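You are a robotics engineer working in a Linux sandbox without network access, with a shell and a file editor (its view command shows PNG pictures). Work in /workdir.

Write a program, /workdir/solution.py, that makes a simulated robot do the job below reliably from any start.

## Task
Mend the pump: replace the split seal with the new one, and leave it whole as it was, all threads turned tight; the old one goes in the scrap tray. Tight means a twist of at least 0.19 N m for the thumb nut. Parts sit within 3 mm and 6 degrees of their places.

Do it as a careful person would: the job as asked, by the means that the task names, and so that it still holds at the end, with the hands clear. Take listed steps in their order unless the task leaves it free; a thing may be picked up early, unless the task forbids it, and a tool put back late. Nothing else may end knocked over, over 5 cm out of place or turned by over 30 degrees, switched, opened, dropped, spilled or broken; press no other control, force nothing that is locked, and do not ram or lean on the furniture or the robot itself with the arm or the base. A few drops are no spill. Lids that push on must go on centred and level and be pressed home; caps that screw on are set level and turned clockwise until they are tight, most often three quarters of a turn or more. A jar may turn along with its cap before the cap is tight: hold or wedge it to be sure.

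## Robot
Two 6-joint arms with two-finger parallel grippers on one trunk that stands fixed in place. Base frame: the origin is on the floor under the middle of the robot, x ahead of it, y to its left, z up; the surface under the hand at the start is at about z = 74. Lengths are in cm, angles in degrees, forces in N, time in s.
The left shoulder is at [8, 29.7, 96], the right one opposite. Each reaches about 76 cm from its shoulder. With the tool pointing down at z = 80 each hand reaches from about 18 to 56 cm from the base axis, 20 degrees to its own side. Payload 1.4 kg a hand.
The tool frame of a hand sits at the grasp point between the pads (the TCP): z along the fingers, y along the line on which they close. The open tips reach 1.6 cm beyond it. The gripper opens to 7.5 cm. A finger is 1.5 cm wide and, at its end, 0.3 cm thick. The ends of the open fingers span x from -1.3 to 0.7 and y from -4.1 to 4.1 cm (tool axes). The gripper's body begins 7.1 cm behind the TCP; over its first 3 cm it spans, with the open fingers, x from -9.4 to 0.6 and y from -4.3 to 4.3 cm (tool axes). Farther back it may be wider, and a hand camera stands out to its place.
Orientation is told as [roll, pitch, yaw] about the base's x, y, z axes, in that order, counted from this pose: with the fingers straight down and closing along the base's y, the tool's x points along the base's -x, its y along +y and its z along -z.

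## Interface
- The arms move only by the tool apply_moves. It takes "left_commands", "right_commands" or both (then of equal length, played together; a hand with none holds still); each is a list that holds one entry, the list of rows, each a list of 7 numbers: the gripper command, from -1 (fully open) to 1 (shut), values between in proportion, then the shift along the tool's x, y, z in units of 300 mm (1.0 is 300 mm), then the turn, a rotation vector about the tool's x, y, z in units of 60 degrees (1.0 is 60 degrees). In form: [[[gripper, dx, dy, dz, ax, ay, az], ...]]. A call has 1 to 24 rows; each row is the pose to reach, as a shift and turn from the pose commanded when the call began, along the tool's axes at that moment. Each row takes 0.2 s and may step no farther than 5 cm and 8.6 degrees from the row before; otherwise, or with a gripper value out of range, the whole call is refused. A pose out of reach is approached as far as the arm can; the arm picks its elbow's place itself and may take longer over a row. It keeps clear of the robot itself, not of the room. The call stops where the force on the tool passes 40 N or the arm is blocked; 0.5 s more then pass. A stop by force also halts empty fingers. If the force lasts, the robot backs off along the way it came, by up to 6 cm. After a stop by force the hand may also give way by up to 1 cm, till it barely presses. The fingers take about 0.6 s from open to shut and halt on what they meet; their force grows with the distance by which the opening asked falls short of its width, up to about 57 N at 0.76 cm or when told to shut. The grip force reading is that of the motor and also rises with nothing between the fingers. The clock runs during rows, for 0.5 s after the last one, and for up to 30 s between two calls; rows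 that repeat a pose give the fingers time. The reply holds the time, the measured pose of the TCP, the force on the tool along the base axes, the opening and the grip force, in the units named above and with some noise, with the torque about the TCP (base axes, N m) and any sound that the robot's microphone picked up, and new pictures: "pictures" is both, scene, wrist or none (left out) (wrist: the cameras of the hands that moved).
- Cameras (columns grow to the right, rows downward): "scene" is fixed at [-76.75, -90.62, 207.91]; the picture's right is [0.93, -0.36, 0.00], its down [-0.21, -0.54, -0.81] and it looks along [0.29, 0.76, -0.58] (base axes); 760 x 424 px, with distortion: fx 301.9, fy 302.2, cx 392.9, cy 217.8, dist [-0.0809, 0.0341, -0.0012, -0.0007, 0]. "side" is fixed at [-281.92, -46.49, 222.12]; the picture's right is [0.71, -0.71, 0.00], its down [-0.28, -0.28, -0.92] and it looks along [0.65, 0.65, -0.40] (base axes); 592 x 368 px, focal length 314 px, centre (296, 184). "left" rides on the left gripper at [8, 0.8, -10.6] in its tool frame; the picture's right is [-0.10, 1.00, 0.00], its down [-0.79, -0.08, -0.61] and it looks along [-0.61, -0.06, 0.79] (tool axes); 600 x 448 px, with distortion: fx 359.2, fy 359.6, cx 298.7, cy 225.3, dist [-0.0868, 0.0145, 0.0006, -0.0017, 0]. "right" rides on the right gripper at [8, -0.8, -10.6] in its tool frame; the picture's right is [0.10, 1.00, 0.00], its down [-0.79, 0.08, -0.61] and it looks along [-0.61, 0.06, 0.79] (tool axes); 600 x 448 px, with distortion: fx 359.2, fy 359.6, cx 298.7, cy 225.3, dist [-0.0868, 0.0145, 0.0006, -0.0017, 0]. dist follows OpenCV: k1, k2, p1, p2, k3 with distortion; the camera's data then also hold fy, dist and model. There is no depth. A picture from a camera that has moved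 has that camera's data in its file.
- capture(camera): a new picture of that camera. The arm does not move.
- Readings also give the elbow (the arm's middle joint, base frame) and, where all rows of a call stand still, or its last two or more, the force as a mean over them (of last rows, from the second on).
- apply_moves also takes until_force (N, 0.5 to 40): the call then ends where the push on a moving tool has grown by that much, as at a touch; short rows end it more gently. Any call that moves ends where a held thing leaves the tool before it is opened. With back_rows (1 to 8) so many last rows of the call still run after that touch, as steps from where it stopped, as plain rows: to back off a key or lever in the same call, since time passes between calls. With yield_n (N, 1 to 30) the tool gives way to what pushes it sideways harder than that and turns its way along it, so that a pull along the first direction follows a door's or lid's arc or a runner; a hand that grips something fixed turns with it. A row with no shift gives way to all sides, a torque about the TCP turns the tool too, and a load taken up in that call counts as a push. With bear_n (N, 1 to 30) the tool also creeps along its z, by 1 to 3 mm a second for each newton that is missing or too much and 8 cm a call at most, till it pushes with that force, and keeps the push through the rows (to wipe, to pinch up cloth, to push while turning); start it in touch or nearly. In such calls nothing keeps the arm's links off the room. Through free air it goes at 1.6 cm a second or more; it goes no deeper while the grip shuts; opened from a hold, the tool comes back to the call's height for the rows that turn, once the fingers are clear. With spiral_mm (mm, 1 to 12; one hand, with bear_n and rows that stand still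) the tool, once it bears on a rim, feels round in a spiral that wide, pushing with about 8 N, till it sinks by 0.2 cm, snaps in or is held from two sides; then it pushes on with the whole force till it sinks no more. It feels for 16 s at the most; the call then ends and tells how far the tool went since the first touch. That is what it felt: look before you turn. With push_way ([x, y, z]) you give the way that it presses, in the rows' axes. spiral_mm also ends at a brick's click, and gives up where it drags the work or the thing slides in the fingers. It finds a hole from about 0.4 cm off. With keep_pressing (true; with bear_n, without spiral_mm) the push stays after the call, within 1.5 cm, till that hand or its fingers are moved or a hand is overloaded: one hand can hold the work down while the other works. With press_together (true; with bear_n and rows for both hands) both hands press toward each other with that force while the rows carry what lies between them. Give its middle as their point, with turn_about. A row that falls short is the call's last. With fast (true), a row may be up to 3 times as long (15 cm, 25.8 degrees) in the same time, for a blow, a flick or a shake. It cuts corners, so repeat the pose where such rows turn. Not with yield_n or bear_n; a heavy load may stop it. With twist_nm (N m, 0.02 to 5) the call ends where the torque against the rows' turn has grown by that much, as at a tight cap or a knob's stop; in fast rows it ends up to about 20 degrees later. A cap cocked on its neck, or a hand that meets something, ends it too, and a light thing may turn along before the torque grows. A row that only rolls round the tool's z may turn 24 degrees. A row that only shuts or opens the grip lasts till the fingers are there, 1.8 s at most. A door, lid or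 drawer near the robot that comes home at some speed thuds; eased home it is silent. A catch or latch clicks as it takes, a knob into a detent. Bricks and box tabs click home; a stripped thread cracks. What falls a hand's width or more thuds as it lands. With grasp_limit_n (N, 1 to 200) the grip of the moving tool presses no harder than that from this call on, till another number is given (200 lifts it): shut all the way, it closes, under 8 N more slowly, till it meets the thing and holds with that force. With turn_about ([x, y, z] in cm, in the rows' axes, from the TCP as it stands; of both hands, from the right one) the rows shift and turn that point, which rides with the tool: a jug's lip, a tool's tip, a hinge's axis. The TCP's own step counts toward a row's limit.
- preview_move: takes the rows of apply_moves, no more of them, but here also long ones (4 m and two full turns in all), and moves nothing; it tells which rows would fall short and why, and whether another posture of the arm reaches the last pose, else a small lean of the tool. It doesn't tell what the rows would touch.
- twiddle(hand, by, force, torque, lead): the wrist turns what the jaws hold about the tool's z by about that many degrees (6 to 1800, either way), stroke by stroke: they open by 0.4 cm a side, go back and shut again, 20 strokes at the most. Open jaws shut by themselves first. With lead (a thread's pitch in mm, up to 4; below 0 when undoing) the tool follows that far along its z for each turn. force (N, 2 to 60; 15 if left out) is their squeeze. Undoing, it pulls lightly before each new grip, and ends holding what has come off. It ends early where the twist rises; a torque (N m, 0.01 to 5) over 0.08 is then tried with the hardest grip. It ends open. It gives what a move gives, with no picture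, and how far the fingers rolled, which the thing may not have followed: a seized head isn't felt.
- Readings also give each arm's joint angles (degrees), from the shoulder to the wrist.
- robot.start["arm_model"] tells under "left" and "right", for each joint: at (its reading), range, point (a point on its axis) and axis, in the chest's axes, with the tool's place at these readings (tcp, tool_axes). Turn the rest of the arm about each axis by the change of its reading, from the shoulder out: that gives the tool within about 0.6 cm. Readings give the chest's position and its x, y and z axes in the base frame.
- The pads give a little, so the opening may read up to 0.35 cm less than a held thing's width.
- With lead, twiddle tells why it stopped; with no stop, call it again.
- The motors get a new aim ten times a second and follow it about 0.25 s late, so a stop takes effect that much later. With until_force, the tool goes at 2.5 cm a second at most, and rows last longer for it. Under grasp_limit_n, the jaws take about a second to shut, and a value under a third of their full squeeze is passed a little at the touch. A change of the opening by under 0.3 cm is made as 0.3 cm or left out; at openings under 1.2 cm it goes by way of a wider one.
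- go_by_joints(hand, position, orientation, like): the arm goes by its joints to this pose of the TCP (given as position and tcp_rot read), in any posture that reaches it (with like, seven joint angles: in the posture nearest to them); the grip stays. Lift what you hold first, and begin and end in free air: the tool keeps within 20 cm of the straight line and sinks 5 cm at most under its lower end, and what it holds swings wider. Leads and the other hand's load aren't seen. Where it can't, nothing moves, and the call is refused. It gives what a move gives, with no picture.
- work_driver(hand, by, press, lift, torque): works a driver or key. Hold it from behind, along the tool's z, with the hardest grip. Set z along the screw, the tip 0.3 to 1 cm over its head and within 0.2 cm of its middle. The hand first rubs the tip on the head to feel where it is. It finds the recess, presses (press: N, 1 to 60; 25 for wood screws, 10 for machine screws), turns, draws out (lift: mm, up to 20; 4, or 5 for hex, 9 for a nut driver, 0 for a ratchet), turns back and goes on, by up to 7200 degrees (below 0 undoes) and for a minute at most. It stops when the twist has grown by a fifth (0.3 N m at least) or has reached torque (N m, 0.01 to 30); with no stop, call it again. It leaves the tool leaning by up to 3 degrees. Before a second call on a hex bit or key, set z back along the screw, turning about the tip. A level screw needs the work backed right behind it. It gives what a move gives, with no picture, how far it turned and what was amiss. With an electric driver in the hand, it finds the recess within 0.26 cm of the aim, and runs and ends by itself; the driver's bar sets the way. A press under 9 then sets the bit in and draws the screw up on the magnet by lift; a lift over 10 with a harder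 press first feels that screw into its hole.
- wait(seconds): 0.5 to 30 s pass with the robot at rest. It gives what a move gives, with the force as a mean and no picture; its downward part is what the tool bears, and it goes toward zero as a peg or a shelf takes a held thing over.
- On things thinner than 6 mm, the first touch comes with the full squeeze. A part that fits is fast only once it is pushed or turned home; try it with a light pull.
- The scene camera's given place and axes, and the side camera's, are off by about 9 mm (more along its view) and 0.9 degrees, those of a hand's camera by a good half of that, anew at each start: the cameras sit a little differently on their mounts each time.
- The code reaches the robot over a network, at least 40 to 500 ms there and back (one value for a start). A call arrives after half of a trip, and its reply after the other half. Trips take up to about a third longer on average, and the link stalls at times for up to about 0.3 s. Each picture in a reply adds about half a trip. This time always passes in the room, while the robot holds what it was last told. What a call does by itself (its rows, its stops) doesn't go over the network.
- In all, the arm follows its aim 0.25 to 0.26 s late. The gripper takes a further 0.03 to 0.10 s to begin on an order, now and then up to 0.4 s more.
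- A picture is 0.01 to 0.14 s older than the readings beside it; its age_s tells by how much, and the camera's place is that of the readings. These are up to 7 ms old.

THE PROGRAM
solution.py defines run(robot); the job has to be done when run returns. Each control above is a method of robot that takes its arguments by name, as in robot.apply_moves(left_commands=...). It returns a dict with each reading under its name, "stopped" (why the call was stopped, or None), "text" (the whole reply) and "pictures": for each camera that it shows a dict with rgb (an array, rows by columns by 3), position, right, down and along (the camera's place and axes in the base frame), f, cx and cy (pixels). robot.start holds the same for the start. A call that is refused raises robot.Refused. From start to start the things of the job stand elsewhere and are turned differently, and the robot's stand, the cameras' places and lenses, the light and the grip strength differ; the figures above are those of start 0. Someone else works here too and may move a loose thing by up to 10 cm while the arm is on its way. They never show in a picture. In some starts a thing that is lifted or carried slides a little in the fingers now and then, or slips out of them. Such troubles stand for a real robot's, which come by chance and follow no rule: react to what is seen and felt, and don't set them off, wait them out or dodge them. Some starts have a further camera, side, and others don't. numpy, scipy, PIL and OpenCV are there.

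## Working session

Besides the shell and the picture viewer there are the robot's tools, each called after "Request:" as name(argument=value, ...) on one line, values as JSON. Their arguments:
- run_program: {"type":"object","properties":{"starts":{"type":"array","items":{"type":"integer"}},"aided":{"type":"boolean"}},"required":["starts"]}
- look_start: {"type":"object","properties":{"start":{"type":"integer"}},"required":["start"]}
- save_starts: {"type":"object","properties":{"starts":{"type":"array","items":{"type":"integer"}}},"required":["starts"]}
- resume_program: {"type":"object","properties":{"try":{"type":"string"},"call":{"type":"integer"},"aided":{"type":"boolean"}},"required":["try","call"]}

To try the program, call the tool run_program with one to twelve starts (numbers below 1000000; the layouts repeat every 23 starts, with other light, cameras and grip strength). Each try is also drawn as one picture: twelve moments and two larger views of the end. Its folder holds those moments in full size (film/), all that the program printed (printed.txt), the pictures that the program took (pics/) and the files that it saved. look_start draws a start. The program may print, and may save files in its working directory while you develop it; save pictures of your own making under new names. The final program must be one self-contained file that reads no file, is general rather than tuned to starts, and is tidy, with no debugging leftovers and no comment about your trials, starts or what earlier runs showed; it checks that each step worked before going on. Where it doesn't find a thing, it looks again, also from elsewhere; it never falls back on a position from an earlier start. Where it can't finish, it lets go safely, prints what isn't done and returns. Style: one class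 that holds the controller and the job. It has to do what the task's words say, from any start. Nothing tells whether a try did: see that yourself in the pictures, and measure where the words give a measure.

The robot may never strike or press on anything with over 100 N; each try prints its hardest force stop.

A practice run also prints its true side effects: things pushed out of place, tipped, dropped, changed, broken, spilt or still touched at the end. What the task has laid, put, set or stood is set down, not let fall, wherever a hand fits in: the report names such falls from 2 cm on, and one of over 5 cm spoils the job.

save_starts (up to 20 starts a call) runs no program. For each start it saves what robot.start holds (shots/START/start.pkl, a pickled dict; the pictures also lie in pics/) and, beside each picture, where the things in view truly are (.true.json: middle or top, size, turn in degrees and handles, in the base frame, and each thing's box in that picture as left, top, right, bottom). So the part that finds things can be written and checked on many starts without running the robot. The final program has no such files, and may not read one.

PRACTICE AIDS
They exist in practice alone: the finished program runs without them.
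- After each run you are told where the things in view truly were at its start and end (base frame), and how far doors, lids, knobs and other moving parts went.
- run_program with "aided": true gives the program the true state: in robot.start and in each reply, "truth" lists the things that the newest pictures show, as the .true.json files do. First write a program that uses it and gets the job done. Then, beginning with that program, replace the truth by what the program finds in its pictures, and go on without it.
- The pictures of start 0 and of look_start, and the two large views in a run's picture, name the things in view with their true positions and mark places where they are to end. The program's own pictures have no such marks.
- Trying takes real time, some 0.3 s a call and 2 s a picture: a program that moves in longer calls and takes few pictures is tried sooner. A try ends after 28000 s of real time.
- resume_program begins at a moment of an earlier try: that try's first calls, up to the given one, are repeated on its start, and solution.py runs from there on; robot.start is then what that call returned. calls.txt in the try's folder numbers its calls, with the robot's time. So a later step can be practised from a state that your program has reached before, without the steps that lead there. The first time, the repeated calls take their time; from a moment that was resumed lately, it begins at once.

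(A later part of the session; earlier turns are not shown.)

```bash
cd /workdir; sed -n 421,500p dev/p2_ctl.py; sed -n 1,300p dev/p3_job.py
```

```text
    def find_pump(self):
        """Looks for the pump and, unless it stands where it stood, sets the bench frame by it."""
        known = any(arm.sightings for arm in self.arms.values())
        shape = BLOCK + self.shapes('pump')
        colour = next((part.colour for part in self.parts if part.colour and part.place == 'pump'), None)
        for count, view in enumerate(self.views_of(np.zeros(2))):
            if self.arm.mount is self.arm.given_mount and count < 3:
                continue
            if known and self.register(view, 5):
                return
            poses = places_by_colour(view, colour, 3.8, (0, -10, 10)) if colour and count < 3 else \
                places_by_edges(view, shape, (0, -12, 12, -24, 24), [])
            fits = [self.fit_shape(view, shape, pose, spread(1, 1, 0.7, 2, 2, 3)) for pose in poses]
            best = max((fit for fit in fits if fit.count > 250), key=lambda fit: fit.quality, default=None)
            self.note('pump', np.r_[gap(best.pose, np.eye(4)), best.quality, best.count] if best else [])
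            if best and best.quality > 0.48:
                shift = frame(carry(best.pose, (0, 0, 4)) * (1, 1, 0), rot((0, 0, yaw_of(best.pose))))
                self.bench = self.bench @ shift
                for part in self.parts:
                    if part.place not in ('pump', 'loose'):
                        part.pose = inv(shift) @ part.pose
                if self.register(view):
                    return
        raise Setback('the pump was not found')

    def find(self, part):
        """Looks for a part, first where it was seen last. What looks like it is checked from another side."""
        for view in self.views_of(part.pose[:2, 3]):
            self.register(view)
            if self.spot_on_pump(part, view):
                return
            if self.spot_on_board(part, view):
                for other in islice(self.views_of(part.pose[:2, 3]), 8):
                    if norm(other.pose[:3, 3] - view.pose[:3, 3]) > 6 and part.place:
                        self.register(other)
                        with suppress(Setback):
                            return self.locate(part, other, 0.8)
                        part.place = 'board'
                part.place = None
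        raise Setback(f'the {part.name} was not found')

    def spot_on_board(self, part, view):
        others = self.others(part)
        yaws = range(0, 180, 12) if part is self.yoke else (0, 30, 60, 90, 120, 150) if part is self.tray else [0]
        poses = places_by_colour(view, part.colour, part.shape[0].ends[1] / 2, yaws) if part.colour else \
            places_by_edges(view, part.shape, yaws, others)
        fits = [self.fit_part(view, part, pose, spread(0.8, 0.8, 0.5, 1, 1, 8)) for pose in poses
                if all(np.abs(pose[:2, 3]) < BOARD + 6) and min(clearance(pose[None, :3, 3], s) for s in others) > 0.8]
        best = max((fit for fit in fits if fit.count > 50), key=lambda fit: fit.quality, default=None)
        self.note('spot ' + part.name, np.r_[gap(best.pose, np.eye(4)), best.quality, best.count] if best else [])
        if best and best.quality > 0.48:
            part.pose, part.place = frame(best.pose[:3, 3], rot((0, 0, yaw_of(best.pose)))), 'board'
        return part.place is not None

    def spot_on_pump(self, part, view):
        """Looks whether a lost part has dropped onto its stud or spigot; a seal may lie cocked there."""
        occupied = part is self.new_seal and self.old_seal.place in ('pump', 'loose')
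        if part is self.tray or occupied or norm(part.pose[:2, 3] - part.seat[:2, 3]) > 4:
            return False
        fits = [self.fit_part(view, part, raised(part.seat, rise), spread(0.1, 0.1, 0.4, 3, 3, 1))
                for rise in (0, 0.8, 1.6, 2.4)]
        if part.shape is SEAL:
            fits += [self.fit_part(view, part, frame((0, 0, SPIGOT_TOP - 0.4), rot(22 * ahead(yaw))),
                                   spread(0.3, 0.3, 0.3, 8, 8, 1)) for yaw in range(0, 360, 60)]
        best = max(fits, key=lambda fit: fit.quality * (fit.count > 60))
        self.note('on pump ' + part.name, np.r_[gap(best.pose, np.eye(4)), best.quality, best.count])
        if best.quality > 0.5 and best.count > 60:
            part.pose, part.place = best.pose, 'loose'
        return part.place is not None
    def note(self, tag, values):
        pass

    # ------------------------------------------------------------ taking from the board and setting down

    def grasp_for(self, part, pose, yaw, tilt):
        """The pose that takes a part. A seal is held a little behind the pads, so that it fits between the studs."""
        forward_by = 0.3 if part.shape is SEAL else 0
        return grasp_at(pose[:3, 3] + forward_by * ahead(yaw) + (0, 0, part.pad), yaw, tilt)

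    def approach_for(self, part, pose, arm, tilt, margin=0.1):
        """The heading from which an arm best gets at a part that stands at pose, or None."""
        if part is self.yoke:
            yaws = yaw_of(pose) + np.array([-90, 90])
        else:
            usual = self.bearing(pose[:2, 3], arm) if part.shape is SEAL else 0
            yaws = usual + np.array(sorted(range(-105, 106, 15), key=abs))
        obstacles, best = BLOCK + self.shapes('pump', 'loose', 'board', but=part), (margin, None)
        for yaw in yaws:
            goal = self.grasp_for(part, pose, yaw, tilt)
            points = np.vstack([carry(goal, hand_points(min(OPEN, part.width + 2.2))),
                                carry(pose, footprint(part.shape))[:None if margin > 1 else 0]])
            room = min(2.0, *(clearance(points, solid) for solid in obstacles),
                       (BOARD[0] - points[:, 0] + 0.7 * points[:, 2]).min())
            if room > best[0] and self.reaches(goal, arm) and self.reaches(raised(goal, 3), arm):
                best = (room + 0.1, yaw)
        return best[1]

    def clamp(self, part, force, opening):
        """Shuts the jaws toward an opening and checks that they have met a part."""
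        self.follow([waypoint(self.arm.angles, opening)] * 7, touching=True, grasp_limit_n=force)
        if abs(self.arm.width - part.width) > 0.6:
            self.set_jaws(min(OPEN, part.width + 1.5))
            raise Setback(f'the {part.name} was not gripped')

    def grip(self, part):
        self.clamp(part, 40 if part is self.barrel else 30, SEAL_HOLD if part.shape is SEAL else max(0, part.width - 1.5))
        self.hold(part)

    def hold(self, part):
        arm = self.arm
        if part is not self.yoke:
            part.pose = frame(part.pose[:3, 3], rot((0, 0, heading(self.tool()))))
        arm.held, arm.grip, part.place = part, inv(self.tool()) @ part.pose, 'hand'
        arm.grip[1, 3] -= (arm.grip @ (0, 0, part.pad, 1))[1]
        arm.burden, arm.match = part.weight, 0.65

    def release(self, place, opening):
        arm, part = self.arm, self.arm.held
        part.pose, part.place, arm.held, arm.burden = self.held_pose(), place, None, 0.0
        eased = self.by_shoulder(0.05)
        self.follow([waypoint(eased)] * 2 + [waypoint(eased, opening)] * 3, touching=True)

    def pick(self, part, yaw, tilt):
        """Takes a part from the board."""
        self.travel(raised(self.grasp_for(part, part.pose, yaw, tilt), 3), opening=min(OPEN, part.width + 2.2))
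        self.locate(part, self.look(), 0.8)
        for height in (1.5, 0, 0, 0):
            if part is self.yoke:
                yaw += (yaw_of(part.pose) - yaw) % 180 - 90
            self.move(raised(self.grasp_for(part, part.pose, yaw, tilt), height), pace=1.2, touching=not height)
            self.locate(part, self.look(), 0.3 if height else 0.15)
            miss = gap(self.grasp_for(part, part.pose, yaw, tilt), self.tool())[:3]
            self.note('pick', miss)
            if not height and abs(miss @ ahead(yaw)) < 0.2 and norm(miss) < 0.4 and miss[2] > -0.25:
                break
        self.grip(part)
        self.rise(2.5 + STROKE * (part is self.barrel), 1.0, touching=True)
        self.look_at_held()

    def upright(self, foot, yaw):
        """The tool pose that holds the part upright with its foot at a point, with the hand heading yaw."""
        grip, axes = self.arm.grip, attitude(yaw, TILT)
        axis = axes @ grip[:3, 2]
        turn = np.cross(axis, (0, 0, 1))
        axes = rot(np.degrees(turn * np.arctan2(norm(turn), axis[2]) / (norm(turn) + 1e-9))) @ axes
        if self.arm.held is self.yoke:
            axes = rot((0, 0, (yaw - yaw_of(axes @ grip[:3, :3])) % 180 - 90)) @ axes
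        return frame(foot - axes @ grip[:3, 3], axes)

    def free_spot(self, part):
        """The clear place nearest to a part's usual one, and the heading from which to set it down there."""
        arm, tilt = self.arm, lean(self.arm.grip @ np.diag([-1, 1, -1, 1]))
        taker, taker_tilt = (self.arms['right'], 30) if part is self.old_seal else (self.arms['left'], TILT)
        spots = part.spot + np.mgrid[-20:21:2, -20:21:2].reshape(2, -1).T
        for spot in sorted(spots[(np.abs(spots) < BOARD - 4).all(1)], key=lambda spot: norm(spot - part.spot)):
            pose = frame((*spot, 0))
            yaw = self.approach_for(part, pose, arm, tilt, 1.5)
            if yaw is not None and self.approach_for(part, pose, taker, taker_tilt, 1.5) is not None:
                return pose[:3, 3], yaw
        raise Setback(f'there is no room for the {part.name}')

    def set_down(self, foot, yaw, place, opening):
        """Lowers the held part from above the point foot until it stands, and lets go."""
        part = self.arm.held
        self.move(self.upright(foot + (0, 0, 0.8), yaw), pace=1.2)
        if part is self.barrel:
            self.move(self.upright(foot, yaw), pace=0.5, touching=True)
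            self.arm.burden, self.arm.grip = 0.0, self.with_stroke(0)
            for force in (0, 1, 2, 3):
                if self.held_pose()[2, 3] > 0.5:
                    self.move(self.upright(foot, yaw), pace=0.5, touching=True, push=-force)
        for depth in (0.4, 0.9, 1.4):
            goal = self.upright(foot - (0, 0, depth), yaw)
            self.move(goal, pace=0.5, touching=True)
            if self.tool()[2, 3] > goal[2, 3] + 0.25:
                break
        self.release(place, opening)
        part.pose = frame((*part.pose[:2, 3], foot[2]), rot((0, 0, yaw_of(part.pose))))
        self.rise(4, 2)

    def set_aside(self):
        part = self.arm.held
        foot, yaw = self.free_spot(part)
        self.travel(self.upright(foot + (0, 0, 2.5), yaw))
        self.look_at_held()
        self.set_down(foot, yaw, 'board', min(OPEN, part.width + 1.6))
        self.locate(part, self.look(), 0.4)

    def fetch(self, part, arm):
        """Takes a part from the board, best with the given arm, else in any way so that it can be moved nearer."""
        other = self.arms['left' if arm.name == 'right' else 'right']
        tilts = (TILT, 30, 38) if arm.name == 'left' else (30, 38)
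        for taker, tilt in [(arm, tilt) for tilt in tilts] + [(other, 30), (other, 38)]:
            if self.approach_for(part, part.pose, taker, tilt) is not None:
                self.use(taker)
                yaw = self.approach_for(part, part.pose, taker, tilt)
                if yaw is not None:
                    return self.pick(part, yaw, tilt)
        part.place = None
        raise Setback(f'the {part.name} cannot be reached')

    def scrap(self):
        """Sets the held seal down in the scrap tray."""
        tray = self.tray
        for height, doubt in ((6, 1.0), (4, 0.3)):
            if tray.place is None:
                self.find(tray)
            yaw = self.bearing(tray.pose[:2, 3])
            self.travel(self.upright(tray.pose[:3, 3] + (0, 0, height), yaw))
            self.locate(tray, self.look(), doubt)
        self.look_at_held()
        self.set_down(tray.pose[:3, 3] + (0, 0, 0.4), yaw, 'tray', 6.0)
        view, seal = self.look(), self.old_seal
        inside = carry(tray.pose, np.mgrid[-4:4:17j, -4:4:17j, 1.4:2].reshape(3, -1).T)
        self.note('in tray', [colour_share(view, seal.colour, inside)])
        if colour_share(view, seal.colour, inside) < 0.05:
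            seal.place = None
            raise Setback('the old seal is not seen in the tray')

    # ------------------------------------------------------------ working on the pump

    def reach_onto(self, point, yaw, tilt, opening, heights):
        """Lowers the open hand to a point of the pump, looking on the way."""
        for height in heights:
            goal = grasp_at(np.add(point, (0, 0, height)), yaw, tilt)
            if height == heights[0]:
                self.travel(goal, opening=opening)
            else:
                self.move(goal, pace=1.2, touching=not height)
            self.look(True)

    def line_up(self, mouth):
        """Steers the held part until its foot would land on the point mouth if the shoulder lowered it."""
        arm = self.arm
        for count in range(8):
            pose = self.look_at_held(True)
            arc = self.flow(arm.grip[:3, 3])[:3, 1]
            miss = (mouth - pose[:3, 3] - arc / arc[2] * (mouth[2] - pose[2, 3]))[:2]
            turn = -yaw_of(pose) if arm.held is self.yoke else 0.0
            self.note('line', np.r_[miss, turn, pose[2, 3] - mouth[2]])
            if norm(miss) + 0.06 * abs(turn) < 0.08 + 0.01 * count:
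                return
            angles = self.by_wrist(0.8 * miss, 0.8 * turn, arm.grip[:3, 3])
            if pose[2, 3] < mouth[2] + 0.25:
                angles = self.by_shoulder(mouth[2] + 0.6 - pose[2, 3], arm.grip[:3, 3])
            self.trim(angles)

    def lower_to(self, height, push=0.0):
        """Lowers the held part's foot by the shoulder alone."""
        rise = height - self.held_pose()[2, 3]
        count = 1 + int(abs(rise) / 0.3)
        path = [waypoint(self.by_shoulder(rise * (k + 1) / count, self.arm.grip[:3, 3]), push=-push)
                for k in range(count)]
        self.follow(path + path[-1:], touching=True)

    def start_onto(self, mouth, yaw, depth, coax=None):
        """Gets the held part onto the stud or spigot that ends at mouth, at least depth down it."""
        for offset in (0, 0.15, -0.15, 0):
            self.check_hold()
            self.move(self.upright(mouth + (0, 0, 0.9), yaw), pace=1, touching=offset != 0)
            self.line_up(mouth + offset * ahead(yaw))
            for attempt in range(3):
                if attempt < 2 or coax is None:
                    self.lower_to(mouth[2] - depth - 0.2 - 0.3 * attempt)
                else:
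                    coax()
                pose = self.look_at_held(True)
                if norm(pose[:2, 3] - mouth[:2]) > 0.5 or lean(pose) > 13:
                    break
                if pose[2, 3] < mouth[2] - depth:
                    return
            self.lower_to(mouth[2] + 0.9)
        raise Setback(f'the {self.arm.held.name} does not go on')

    def sits_well(self):
        """Whether the held part sits in the fingers as the work on the pump needs it."""
        part, hand = self.arm.held, inv(self.arm.grip)
        tilt, pad = lean(hand @ np.diag([-1, 1, -1, 1])), carry(hand, PAD)
        self.note('sits', np.r_[tilt, pad])
        if part.shape is SEAL:
            return 14 < tilt < 25 and -0.3 < pad[0] < 0.8 and 0.5 < pad[2] < 1.5
        return 12 < tilt < 28 and norm(pad[:2]) < 0.8 and (part is self.barrel or abs(pad[2] - part.pad) < 0.6)

    def check_hold(self):
        if not self.sits_well():
            raise Setback(f'the {self.arm.held.name} has shifted in the fingers')

    # ------------------------------------------------------------ the nuts

    def swing(self, centre):
        """The headings between which the hand can turn about an upright axis."""
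        ends = []
        for side in (-10, 10):
            yaw = -20
            while abs(yaw + 20) < 100 and all(self.reaches(grasp_at(centre + (0, 0, z), yaw + side)) for z in (0, 2)):
                yaw += side
            ends.append(yaw)
        if ends[1] - ends[0] < 40:
            raise Setback('a nut is out of reach')
        return ends

    def arc(self, centre, start, end, pace, push=0.0):
        """Waypoints that turn the hand about an upright axis, by pace degrees a row."""
        yaws = np.linspace(start, end, 1 + int(np.ceil(abs(end - start) / pace)))[1:]
        return [waypoint(self.aim(grasp_at(centre, yaw)), push=push) for yaw in yaws]

    def stroke(self, centre, start, end, force, push):
        """Opens the jaws, goes round the nut at centre to the heading start, grips it and turns it to end."""
        path = [waypoint(self.arm.angles), waypoint(self.arm.angles, 3.8)]
        path += self.arc(centre, heading(self.tool()), start, 23)
        path += [path[-1], waypoint(path[-1].angles, 1.8), *self.arc(centre, start, end, 20, push)]
        self.follow(path, touching=True, fast=True, grasp_limit_n=force)

    def reach_nut(self, nut):
        """Brings the open jaws round a nut; returns the headings between which they can turn it."""
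        centre = carry(nut.pose, (0, 0, nut.pad))
        low, high = self.swing(centre)
        if norm(self.pad() - centre) > 0.8:
            self.reach_onto(centre, np.clip(0, low, high), TILT, 3.8, (3, 0))
        return low, high

    def unscrew(self, nut):
        seated = nut.seat[2, 3]
        low, high = self.swing(carry(nut.seat, (0, 0, nut.pad)))
        for yaw in (high, (low + high) / 2, low):
            self.travel(grasp_at(carry(nut.pose, (0, 0, nut.pad + 2)), yaw), opening=3.8)
            self.look(True)
        self.move(grasp_at(carry(nut.pose, (0, 0, nut.pad)), low + 5), pace=1)
        nut.place = 'loose'
        height = self.height_on_pump(nut, nut.pose[2, 3])
        for _ in range(int(12 * 360 / (high - low))):
            centre = (*nut.seat[:2, 3], min(height, seated + THREAD) + nut.pad)
            stiff = height < seated + 0.12
            self.stroke(centre, low, high, 45 if stiff else 25, -3 if stiff else 3.5)
            self.jolts += stiff
            lifted = self.pad()[2] - nut.pad
            if lifted > STUD_TOP - 0.2 and self.arm.width > 2.2:
                nut.pose = frame(self.pad() - (0, 0, nut.pad))
            else:
                height = self.height_on_pump(nut, max(height + PITCH * (high - low) / 360, lifted - 0.2), 0.3)
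            if nut.pose[2, 3] > seated + THREAD + 0.3:
                self.hold(nut)
                self.rise(2.5, 1.2, touching=True)
                return self.look_at_held()
        raise Setback(f'the {nut.name} does not come off')

    def start_nut(self, nut):
        def coax():
            now = heading(self.tool())
            self.follow([waypoint(self.aim(self.upright(mouth - (0, 0, 0.4), turned)), push=-2)
                         for turned in np.linspace(now, now - 50, 8)], touching=True)

        mouth = np.array([*nut.seat[:2, 3], STUD_TOP])
        low, high = self.swing(mouth)
        yaw = min(max(0, low + 50), high)
        self.travel(self.upright(mouth + (0, 0, 2.5), yaw))
        self.look_at_held(True)
        self.start_onto(mouth, yaw, 0.35, coax)
        self.follow(self.arc(mouth + (0, 0, nut.pad - 0.6), heading(self.tool()), low, 20, -2), True, fast=True)
        self.release('loose', 3.8)
        self.height_on_pump(nut, STUD_TOP - 0.7)

    def run_down(self, nut):
        """Turns a nut down until it just meets the yoke. Further alone, it would tip the yoke."""
        low, high = self.reach_nut(nut)
        height = self.height_on_pump(nut, nut.pose[2, 3])
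        for count in range(int(14 * 360 / (high - low))):
            if height < nut.seat[2, 3] + 0.04:
```

```bash
cd /workdir; sed -n 301,600p dev/p3_job.py; cat dev/p9_dev.py dev/full.py dev/mk.sh
```

```text
                break
            turn = min(high - low, (height - nut.seat[2, 3]) / PITCH * 360)
            self.stroke((*nut.seat[:2, 3], height + nut.pad - 0.05), high, high - turn, 15, -2)
            before, height = height, self.height_on_pump(nut, height - PITCH * turn / 360)
            if height < nut.seat[2, 3] + 0.15 and height > before - 0.01:
                break
        else:
            raise Setback(f'the {nut.name} does not run down')
        nut.place, nut.pose = 'pump', nut.seat
        self.set_jaws(3.8)
        self.rise(2.5)

    def tighten(self, nut):
        """Turns a seated nut in small steps until the twist is reached; returns how far it turned."""
        centre, turned = carry(nut.seat, (0, 0, nut.pad)), 0
        low, high = self.reach_nut(nut)
        low, high = max(low, -100), min(high, 40)
        while turned < 720:
            self.stroke(centre, high, high - 4, 45, -3)
            yaw, twist = high - 4, 0.15
            while yaw > low and twist < TIGHT:
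                yaw = max(low, yaw - np.clip((TIGHT + 0.04 - twist) / 0.02, 4, 16))
                self.follow([waypoint(self.aim(grasp_at(centre, yaw)), push=-3)] * 4, touching=True)
                self.jolts += 1
                twist = self.readings[f'{self.arm.name}_wrist_torque'][2]
                self.note('twist', [yaw, heading(self.tool()), twist])
            turned += high - yaw
            if twist >= TIGHT:
                self.follow([waypoint(self.arm.angles)] * 2, touching=True)
                self.set_jaws(3.8)
                self.rise(2.5)
                return turned
            self.look(True)
        raise Setback(f'the {nut.name} does not get tight')

    # ------------------------------------------------------------ the yoke and the cylinder

    def take_yoke(self, yoke):
        self.reach_onto(carry(yoke.pose, (0, 0, yoke.pad)), -90, TILT, 5.2, (5, 2, 0))
        self.grip(yoke)
        start = self.upright(yoke.seat[:3, 3], -90)
        self.move(raised(start, 2.8), pace=0.5, touching=True)
        self.move(raised(start, 5.5), pace=1.2, touching=True)
        self.look_at_held(True)

    def start_yoke(self, yoke):
        self.travel(self.upright((0, 0, ROD_TOP + 1.5), -90))
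        self.look_at_held(True)
        self.move(self.upright((0, 0, ROD_TOP + 0.6), -90), pace=1)
        self.look_at_held(True)
        self.start_onto(np.array([0, 0, STUD_TOP]), -90, 0.4)
        self.lower_yoke(yoke)

    def lower_yoke(self, yoke):
        if yoke.place == 'loose':
            self.reach_onto(carry(yoke.pose, (0, 0, yoke.pad)), -90, TILT, 5.2, (4, 1.5, 0))
            self.grip(yoke)
        for push, (x, y) in zip((1, 2, 3, 4, 5, 6), ((0, 0), (0, 0), (0.4, 0), (-0.4, 0), (0, 0.4), (0, -0.4))):
            self.move(self.upright((x, y, yoke.seat[2, 3]), -90), pace=0.4, touching=True, push=-push)
            if self.look_at_held(True)[2, 3] < yoke.seat[2, 3] + 0.25:
                break
        self.release('loose', 5.2)
        height = self.height_on_pump(yoke, yoke.pose[2, 3])
        self.rise(4)
        if height > yoke.seat[2, 3] + 0.25:
            raise Setback('the yoke does not go down')
        yoke.place, yoke.pose = 'pump', yoke.seat

    def take_barrel(self, part):
        """The piston's rod carries the cylinder, the spacer and the guide bush, so that they stay together."""
        self.reach_onto(carry(part.pose, (0, 0, part.pad)), 0, TILT, 3.4, (4, 1.8, 0))
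        self.grip(part)
        self.arm.grip = self.with_stroke(STROKE)
        for force in (0, 2, 4):
            self.move(self.upright((0, 0, SPIGOT_TOP + 1.5), 0), pace=0.7, touching=True, push=force)
            if self.look_at_held(True)[2, 3] > SPIGOT_TOP + 0.7:
                return self.move(self.upright((-8, 0, SPIGOT_TOP + 1.5), 0), pace=2)
        raise Setback('the cylinder does not come off')

    def start_barrel(self, part):
        for x in (-8, 0):
            (self.travel if x else self.move)(self.upright((x, 0, SPIGOT_TOP + 1.6), 0))
            self.look_at_held(True)
        self.start_onto(np.array([0, 0, SPIGOT_TOP]), 0, 0.5)
        self.lower_barrel(part)

    def lower_barrel(self, part):
        """Pushes the piston home by its rod, and then the cylinder by the guide bush."""
        if part.place == 'loose':
            self.reach_onto(carry(part.pose, (0, 0, part.pad)), 0, TILT, 3.4, (4, 1.8, 0))
            self.grip(part)
        self.arm.burden, self.arm.grip = 0.0, self.with_stroke(0)
        goal = self.upright(part.seat[:3, 3], 0)
        self.move(goal, pace=0.5, touching=True)
        for force in (3, 7, 12):
            self.press(goal, force)
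            self.look(True)
            self.note('piston', self.held_pose()[:3, 3])
        self.release('loose', 3.0)
        if self.height_on_pump(part, part.seat[2, 3] + 0.3, 0.4) > part.seat[2, 3] + 0.15:
            on_bush = grasp_at(carry(part.seat, (0.3, 0, 8.2)), 0)
            self.move(on_bush, pace=0.5, touching=True)
            for force in (5, 12):
                self.press(on_bush, force)
        self.rise(4)
        if self.height_on_pump(part, part.seat[2, 3] + 0.2, 0.3) > part.seat[2, 3] + 0.35:
            raise Setback('the cylinder does not go down')
        part.place, part.pose = 'pump', part.seat

    # ------------------------------------------------------------ the seals

    def seal_grasp(self, seal, height, roll=0.0):
        """The pose with the pads at a height beside the spigot, rolled about a seal's middle."""
        middle = np.array([0, 0, seal.pose[2, 3] + 0.5])
        return frame(middle, rot((0, roll, 0))) @ grasp_at((0, SEAL_Y, height) - middle, -90, SEAL_TILT)

    def rock_seal(self, seal, top):
        """Rocks the clamped seal up the spigot until its foot is above top; tells whether the hand came free."""
        for count in range(24):
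            goal = self.seal_grasp(seal, self.pad()[2], 7 * (-1) ** count)
            with suppress(Setback):  # the seal gives in the jaws as it comes free, which stops the call
                self.follow([waypoint(self.aim(goal), push=4 + count // 3)] * 3, touching=True)
            self.jolts += 1
            self.note('rock', self.pad())
            if self.pad()[2] > SPIGOT_TOP + 1.6:
                return True
            if self.height_on_pump(seal, seal.pose[2, 3] + 0.1) > top:
                break
        self.follow([waypoint(self.aim(self.seal_grasp(seal, self.pad()[2])))] * 3, touching=True)
        return False

    def take_seal(self, seal):
        """The studs let the fingers reach only the top edge of a seated seal, so it is taken anew half way up."""
        self.reach_onto((0, SEAL_Y, 4.3), -90, SEAL_TILT, 6.4, (12, 5, 2))
        for _ in range(4):
            height = self.height_on_pump(seal, seal.pose[2, 3])
            roll = np.clip(np.degrees(np.arcsin(seal.pose[0, 2])), -20, 20)
            self.move(self.seal_grasp(seal, max(4.3, height + 0.4), roll), pace=0.7, touching=True)
            self.look(True)
            self.clamp(seal, 40, 4.5)
            seal.place, depth = 'loose', self.pad() - seal.pose[:3, 3]
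            if lean(seal.pose) > 15 or self.rock_seal(seal, 4.1 if height < 4 else SPIGOT_TOP + 0.3):
                self.move(*(grasp_at((0, SEAL_Y, z), -90, SEAL_TILT) for z in (10, STUD_TOP + 2.5)), pace=2)
                seal.pose = frame(self.pad() - depth)
                self.hold(seal)
                return self.look_at_held()
            self.set_jaws(6.2)
        raise Setback(f'the {seal.name} does not come off')

    def start_seal(self, seal):
        """Lays a seal into the spigot's chamfer. Where one side catches, the other dips and shows the way."""
        self.travel(self.upright((0, 0, STUD_TOP + 1.5), -90))
        for height, pace in ((9, 2), (SPIGOT_TOP + 0.9, 1)):
            self.look_at_held(True)
            self.check_hold()
            self.move(self.upright((0, 0, height), -90), pace=pace)
        self.line_up(np.array([0, 0, SPIGOT_TOP]))
        axis = self.held_pose()[:2, 2]
        for depth in (-0.2, 0.05, 0.3, 0.55):
            self.lower_to(SPIGOT_TOP - depth)
            dip = self.look_at_held(True)[:2, 2] - axis
            if norm(dip) > 0.05:
                self.follow([waypoint(self.by_wrist(-0.2 * dip / norm(dip)))] * 2, touching=True)
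                axis = self.look_at_held(True)[:2, 2]
        self.release('loose', 6.2)
        self.height_on_pump(seal, seal.pose[2, 3])

    def press_seal(self, seal):
        """Presses a seal home with the fingertips, on both sides of the spigot."""
        if lean(seal.pose) > 15:
            return self.take_seal(seal)
        if self.pad()[2] < 9 and norm(self.pad()[:2]) < 1.5:
            self.move(self.seal_grasp(seal, SPIGOT_TOP + 2.6), pace=1, touching=True)
            self.set_jaws(4.1)
        else:
            self.reach_onto((0, SEAL_Y, SPIGOT_TOP + 2.6), -90, SEAL_TILT, 4.1, (10, 3, 0.1))
        self.look(True)
        for force in (0, 6, 12, 18, 24):
            self.press(self.seal_grasp(seal, 1.8 + max(seal.seat[2, 3], seal.pose[2, 3] - 0.8)), force)
            self.jolts += 1
            self.height_on_pump(seal, self.pad()[2] - 1.9, 0.2)
        self.move(self.seal_grasp(seal, SPIGOT_TOP + 1.8), pace=1, touching=True)
        height = self.height_on_pump(seal, seal.pose[2, 3])
        self.move(self.seal_grasp(seal, STUD_TOP + 2.5))
        if height > seal.seat[2, 3] + 0.45:
            raise Setback('the new seal does not go home')
        seal.place, seal.pose = 'pump', seal.seat

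    # ------------------------------------------------------------ the whole job

    def advance(self, part, place):
        """Takes the next step that brings a part nearer to a place."""
        take, start, finish = (self.take_seal, self.start_seal, self.press_seal) if part.shape is SEAL else \
            (self.unscrew, self.start_nut, self.run_down) if part.shape is NUT else \
            (self.take_yoke, self.start_yoke, self.lower_yoke) if part is self.yoke else \
            (self.take_barrel, self.start_barrel, self.lower_barrel)
        arm = self.arms['right' if place == 'tray' else 'left']
        self.note(f'>> {part.name}: {part.place} -> {place}', [])
        if part.place is None:
            self.find(part)
        elif part.place == 'board':
            self.fetch(part, arm)
        elif part.place != 'hand':
            self.use(self.arms['left'])
            (finish if place == 'pump' else take)(part)
        elif place == 'tray' and self.arm is arm:
            self.scrap()
        elif place == 'pump' and self.arm is arm and self.sits_well():
            start(part)
        else:
            self.set_aside()

    def bring(self, part, place):
        for _ in range(10):
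            if part.place == place:
                return
            self.advance(part, place)
        raise Setback(f'the {part.name} does not get to the {place}')

    def tighten_both(self):
        """Tightens the nuts in turn until one that was tight is still so after the other."""
        self.use(self.arms['left'])
        for count in range(7):
            if self.tighten(self.nuts[count % 2]) < 25 and count > 1:
                return
        raise Setback('the nuts do not stay tight')

    def back_off(self):
        """Frees the hand, lifts it and makes sure where the pump and the held part are."""
        arm = self.arm
        if not arm.held:
            self.set_jaws(min(OPEN, arm.width + 1.2))
        if arm.held is self.barrel and norm(self.held_pose()[:2, 3]) < 5:
            arm.grip = self.with_stroke(STROKE)
            self.move(*(self.upright((x, 0, SPIGOT_TOP + 1.6), 0) for x in (0, -8)), pace=1, touching=True)
        elif arm.held is not self.barrel:
            self.rise(np.clip(ROD_TOP + 2.5 - self.pad()[2], 1, 20 if norm(self.pad()[:2]) < 8 else 3), touching=True)
        if not self.register(self.snapshot(), 5):
            self.find_pump()
        if arm.held:
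            self.look_at_held()

    def attempt(self, step, *arguments):
        """Makes a step, and again after a setback."""
        for count in range(6):
            try:
                if count:
                    self.back_off()
                return step(*arguments)
            except Setback as setback:
                print(f'Setback: {setback}.')
                if count == 5:
                    raise

    def plan(self):
        """The job's steps: what each achieves, and the method that makes it with its arguments."""
        return [('find the pump', self.use, self.arms['left']),
                *((f'find the {part.name}', self.bring, part, 'board') for part in (self.new_seal, self.tray)),
                *((f'take off the {part.name}', self.bring, part, 'board')
                  for part in (*self.nuts, self.yoke, self.barrel, self.old_seal)),
                *((f'fit the {part.name}', self.bring, part, 'pump')
                  for part in (self.new_seal, self.barrel, self.yoke, *self.nuts[::-1])),
                ('tighten the nuts', self.tighten_both),
                ('put the old seal in the scrap tray', self.bring, self.old_seal, 'tray')]

    def mend(self):
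        steps = self.plan()
        try:
            while steps:
                self.attempt(*steps[0][1:])
                steps.pop(0)
            print('The pump is mended, and the old seal lies in the scrap tray.')
        except Setback:
            print('Not done: ' + '; '.join(step[0] for step in steps) + '.')
            with suppress(Setback):
                self.back_off()
                if self.arm.held:
                    self.set_aside()
        with suppress(Setback):
            self.park()


def run(robot):
    PumpMender(robot).mend()


# ======================= development only =======================
import pickle, os, sys, base64, zlib, time, traceback
np.set_printoptions(precision=2, suppress=True, linewidth=200)
_fit_edges = fit_edges
FITS = []; LOG = []
def fit_edges(view, edges_from, place, prior, *a):
    f = _fit_edges(view, edges_from, place, prior, *a)
    pose = place(f.step); E = unmasked(view, pose, edges_from(inv(pose)[:3, 3])) if f.count else []
    if len(E):
        uv, n = project_edges(view, pose, E); f.uv = uv; f.q = match_edges(view, uv, n, 1.)[2]
    FITS.append((view, f))
    return f
def describe(T):
    r = Rotation.from_matrix(T[:3, :3] @ np.diag([-1., 1, -1])).as_euler('xyz', degrees=True)
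    return '%s yaw %.1f tilt %.1f roll %.1f' % (T[:3, 3], r[2], -r[1], r[0])
class Proxy:
    def __init__(s, robot): s.r = robot; s.n = 0; s.start = robot.start; s.Refused = robot.Refused; s.truth = robot.start.get('truth')
    def __getattr__(s, k):
        f = getattr(s.r, k)
        def g(*a, **kw):
            s.n += 1; r = f(*a, **kw); s.truth = r.get('truth', s.truth)
            LOG.append((k, kw, {x: v for x, v in r.items() if x not in ('pictures', 'truth', 'text')}))
            if r.get('stopped'): print('   [call %d stopped: %s]' % (s.n, r['stopped']))
            extra = [l for l in r.get('text', '').split('\n') if not l.startswith(('left_', 'right_', 'time_s', 'chest', 'taken', 'left joints allow', 'right joints allow', 'stops so far', 'stopped in'))]
            if extra: print('   [call %d] %s' % (s.n, ' | '.join(extra)))
            return r
        return g
class Dev(PumpMender):
    VERBOSE = False; PARTS = False; done = 0
    def __init__(self, robot):
        robot = Proxy(robot); self.k = 0; self.views = []; self.reg = ''
        if not globals().get('STATE'):
            super().__init__(robot)
        else:
            self.__dict__.update(pickle.loads(zlib.decompress(base64.b64decode(STATE))))
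            self.robot = robot; robot.n = self.calls
            self.old_seal.shape = self.new_seal.shape = SEAL; self.yoke.shape, self.tray.shape = YOKE, TRAY
            for nut in self.nuts: nut.shape = NUT
            self.barrel.shape = BARREL
            if 'left_position' in robot.start: self.readings = robot.start
    def plan(self):
        self.steps = super().plan()[self.done:getattr(self, 'until', None)]
        return self.steps
    def attempt(self, *a):
        self.fails = 0
        r = super().attempt(*a); self.done += 1
        return r
    def advance(self, part, place):
        self.checkpoint(); self.true(); return super().advance(part, place)
    def tighten(self, nut):
        self.checkpoint(); r = super().tighten(nut); print('   turned', r); self.true(); return r
    def back_off(self):
        self.fails += 1; self.total = getattr(self, 'total', 0) + 1
        if self.fails > 2 or self.total > 7: raise RuntimeError('dev limit')
        self.true(); return super().back_off()
    def checkpoint(self):
        self.calls = self.robot.n
        d = {k: v for k, v in self.__dict__.items() if k not in ('robot', 'views', 'steps', 'until')}
        d['readings'] = {k: v for k, v in d['readings'].items() if k not in ('pictures', 'truth')}
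        open('state_%d.txt' % self.calls, 'w').write(base64.b64encode(zlib.compress(pickle.dumps(d))).decode())
    def snapshot(self):
        self.flush(); v = super().snapshot(); self.k += 1; v.k = self.k; self.views.append(v); self.reg = ''
        v.meta = dict(read=self.arm.read, angles=self.arm.angles, width=self.arm.width, call=self.robot.n, arm=self.arm.name, travel=self.arm.travel, mount=self.arm.mount, truth=self.robot.truth, bench=self.bench)
        return v
    def flush(self, log=False):
        for v in self.views:
            fits = [f for w, f in FITS if w.rgb is v.rgb]
            if len(fits) > 3: fits = [f for f in fits if getattr(f, 'show', 0)] + sorted([f for f in fits if not getattr(f, 'show', 0)], key=lambda f: -f.quality * min(f.count, 60))[:1]
            d = {k: x for k, x in vars(v).items() if k not in ('du', 'dv', 'free', 'rgb')}
            d['png'] = cv2.imencode('.png', v.rgb)[1]; d['fits'] = [(f.uv, f.q, f.quality) for f in fits if hasattr(f, 'uv')]
            pickle.dump(d, open('v%03d.pkl' % v.k, 'wb'))
        self.views = []; FITS.clear(); sys.stdout.flush()
        if log: pickle.dump(({x: v for x, v in self.robot.start.items() if x != 'pictures'}, LOG), open('log.pkl', 'wb'))
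    def register(self, view, doubt=2):
        view.meta.update(tool0=self.tool(), cov0=self.error(self.arm, self.arm.angles)[1], bench=self.bench, pump=BLOCK + self.shapes('pump'), others=self.shapes('loose', 'board') + self.held_shape())
        ok = super().register(view, doubt); f = FITS[-1][1]; f.show = 1
        view.meta['reg'] = (ok, f.quality, f.count, f.step)
        self.reg = '%s%.2f/%d' % ('r' if ok else 'X', f.quality, f.count)
        if self.VERBOSE or (not ok and f.count >= 150) or norm(f.step[:3]) > .5: print('  v%d reg %s q %.2f n %d step %s' % (view.k, ok, f.quality, f.count, f.step))
        return ok
    def say(self, tag):
        R, h = self.readings, self.arm.name
        print(tag, describe(self.tool()), 'w', R[h + '_gripper_width'], R[h + '_gripper_force'], 'F', R[h + '_contact_force'], 'T', R[h + '_wrist_torque'], 'sl', self.arm.command - self.arm.angles, 't', R['time_s'])
    def true(self, *names):
        if self.robot.truth: print('     truth', '; '.join('%s %s%s%s' % (t['name'].replace('pump ', '').replace('thumb ', '').replace('valve ', '').replace(' seal', '')[:5], ','.join('%g' % x for x in np.subtract(t['centre'], self.origin()).round(1) + 0), ' y%d' % t.get('yaw', 0) if t['name'][-4:] in ('yoke', 'lock') else '', ' t%d' % t['tilt'] if t.get('tilt') else '') for t in self.robot.truth if any(n in t['name'] for n in names or ('seal', 'nut', 'yoke', 'cyl', 'piston', 'block')) and 'centre' in t))
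    def origin(self):
        for t in self.robot.truth or []:
            if t['name'] == 'valve block': self.org = np.array([*t['centre'][:2], 74.8])
        return getattr(self, 'org', np.zeros(3))
    def note(self, tag, values):
        if tag.startswith('>>'): print(tag, 'call', self.robot.n, 't', self.readings['time_s'], self.arm.name)
        else: print('   ', tag, ' '.join('%g' % x for x in np.round(values, 2) + 0), 'Fz', self.readings[self.arm.name + '_contact_force'][2], 'w', self.arm.width, 'v%d' % self.k, self.reg)
def run(robot):
    out = sys.stdout; sys.stdout = open('log.txt', 'w')
    d = Dev(robot)
    try:
        d.mend()
    except Exception:
        print(traceback.format_exc()); print(traceback.format_exc()[-600:], file=out)
    finally:
        d.true(); d.flush(True); sys.stdout.close(); sys.stdout = out
        print(' | '.join(l.strip()[:70] for l in open('log.txt') if l.startswith(('Setback', 'Not done', 'The pump')))[-500:])
#!/bin/bash
# mk.sh experiment.py [state file]
cd /workdir
{ cat dev/p1_geom.py dev/p2_ctl.py; [ -f dev/p3_job.py ] && cat dev/p3_job.py; cat dev/p9_dev.py; [ -n "$2" ] && echo "STATE = '$(cat $2)'"; cat $1; } > solution.py
python3 -m py_compile solution.py
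```

```bash
cd /workdir; ls dev/*v5*; cat > dev/t_mount2.py <<'EOF'
import pickle, sys, numpy as np
np.set_printoptions(precision=2, suppress=True, linewidth=200)
def load(f):
    g = {}; exec(open(f).read(), g); return g
import glob
A = load(glob.glob('/workdir/dev/p1*_v5.py')[0]); B = load('/workdir/dev/p1_geom.py')
for s in range(0, 20, 2):
    st = pickle.load(open(f'/workdir/shots/{s}/start.pkl', 'rb'))
    for h in ('left', 'right'):
        roll, pitch, yaw = st[h + '_tcp_rot']
        read = A['frame'](st[h + '_position'], A['attitude'](yaw, -pitch, roll))
        pic = st['pictures'][h]
        mount = np.linalg.inv(read) @ A['picture_pose'](pic)
        out = []
        for M in (A, B):
            m, q = M['fit_mount'](M['make_view'](pic), mount, st[h + '_gripper_width'])
            out.append((m, q))
        print(s, h[0], A['gap'](out[0][0], mount), '%.2f' % out[0][1], '| new-old', A['gap'](out[1][0], out[0][0]), '%.2f' % out[1][1])
EOF
python3 dev/t_mount2.py
```

```text
dev/p1_v5.py
dev/p2_v5.py
dev/p3_v5.py
0 l [-0.67 -0.02  0.37  0.08  0.28 -0.19] 0.92 | new-old [ 0.02  0.02  0.02  0.02 -0.14  0.07] 0.91
0 r [ 0.1  -0.03  0.09 -0.18  0.04 -0.05] 0.94 | new-old [ 0.01  0.02 -0.02  0.06  0.    0.07] 0.94
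2 l [ 0.35  0.27 -0.85 -0.2   0.15  0.26] 0.94 | new-old [ 0.02 -0.03 -0.   -0.02 -0.09 -0.14] 0.93
2 r [-0.55  0.14  0.78 -0.06  0.11 -0.14] 0.91 | new-old [ 0.01  0.02 -0.01  0.04 -0.03  0.09] 0.91
4 l [-0.35 -0.53  0.48  0.38  0.16  0.04] 0.94 | new-old [ 0.01 -0.02  0.02 -0.06 -0.07 -0.05] 0.93
4 r [-0.39 -0.01  0.31  0.44  0.08 -0.18] 0.94 | new-old [ 0.01 -0.01 -0.01 -0.09 -0.02  0.01] 0.94
6 l [-0.39 -0.26  0.27  0.39 -0.19 -0.06] 0.93 | new-old [-0.01 -0.02 -0.02 -0.07  0.08 -0.04] 0.92
6 r [-0.79  1.13  1.08 -0.43  0.23 -0.26] 0.95 | new-old [ 0.01  0.03  0.01  0.1  -0.09  0.11] 0.94
8 l [-0.15  0.28  0.2   0.16  0.22 -0.07] 0.91 | new-old [ 0.02 -0.02  0.01 -0.05 -0.12 -0.04] 0.91
8 r [ 0.23  0.25 -0.33  0.02 -0.18 -0.17] 0.93 | new-old [-0.02  0.01 -0.01 -0.    0.13  0.05] 0.93
10 l [ 0.56 -0.02  0.15  0.07  0.04  0.2 ] 0.94 | new-old [-0.   -0.03 -0.01 -0.04  0.04 -0.11] 0.94
10 r [ 0.02 -0.22  0.01  0.47 -0.14 -0.26] 0.95 | new-old [-0.01 -0.    0.01 -0.09  0.07  0.07] 0.93
12 l [ 0.59 -0.53  0.49  0.17 -0.13  0.03] 0.92 | new-old [-0.02  0.01 -0.05  0.    0.17  0.04] 0.91
12 r [ 0.08 -0.39  0.4  -0.24 -0.36  0.35] 0.95 | new-old [-0.03 -0.02 -0.02  0.01  0.21 -0.09] 0.93
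14 l [-0.07  0.43  0.22  0.58  0.39 -0.74] 0.92 | new-old [ 0.02  0.04  0.04 -0.04 -0.2   0.23] 0.88
14 r [-0.11 -0.15  0.31 -0.38  0.17  0.15] 0.94 | new-old [ 0.01  0.02  0.01  0.07 -0.07  0.03] 0.93
16 l [ 0.05 -0.01 -1.27  0.02  0.15  0.04] 0.94 | new-old [ 0.03 -0.01  0.01 -0.01 -0.15 -0.03] 0.93
16 r [ 0.34 -0.02 -0.42 -0.79  0.03  0.34] 0.93 | new-old [-0.    0.02  0.02  0.16 -0.01 -0.03] 0.91
18 l [-0.08  0.32 -0.1   0.36 -0.05 -0.09] 0.94 | new-old [-0.   -0.03 -0.01 -0.1   0.03 -0.08] 0.93
18 r [-0.15  0.24  0.22 -0.15  0.16  0.03] 0.89 | new-old [-0.   -0.    0.03  0.   -0.06 -0.02] 0.88
```

```bash
cd /workdir; dev/mk.sh dev/full.py && echo ok
```

```text
ok
```

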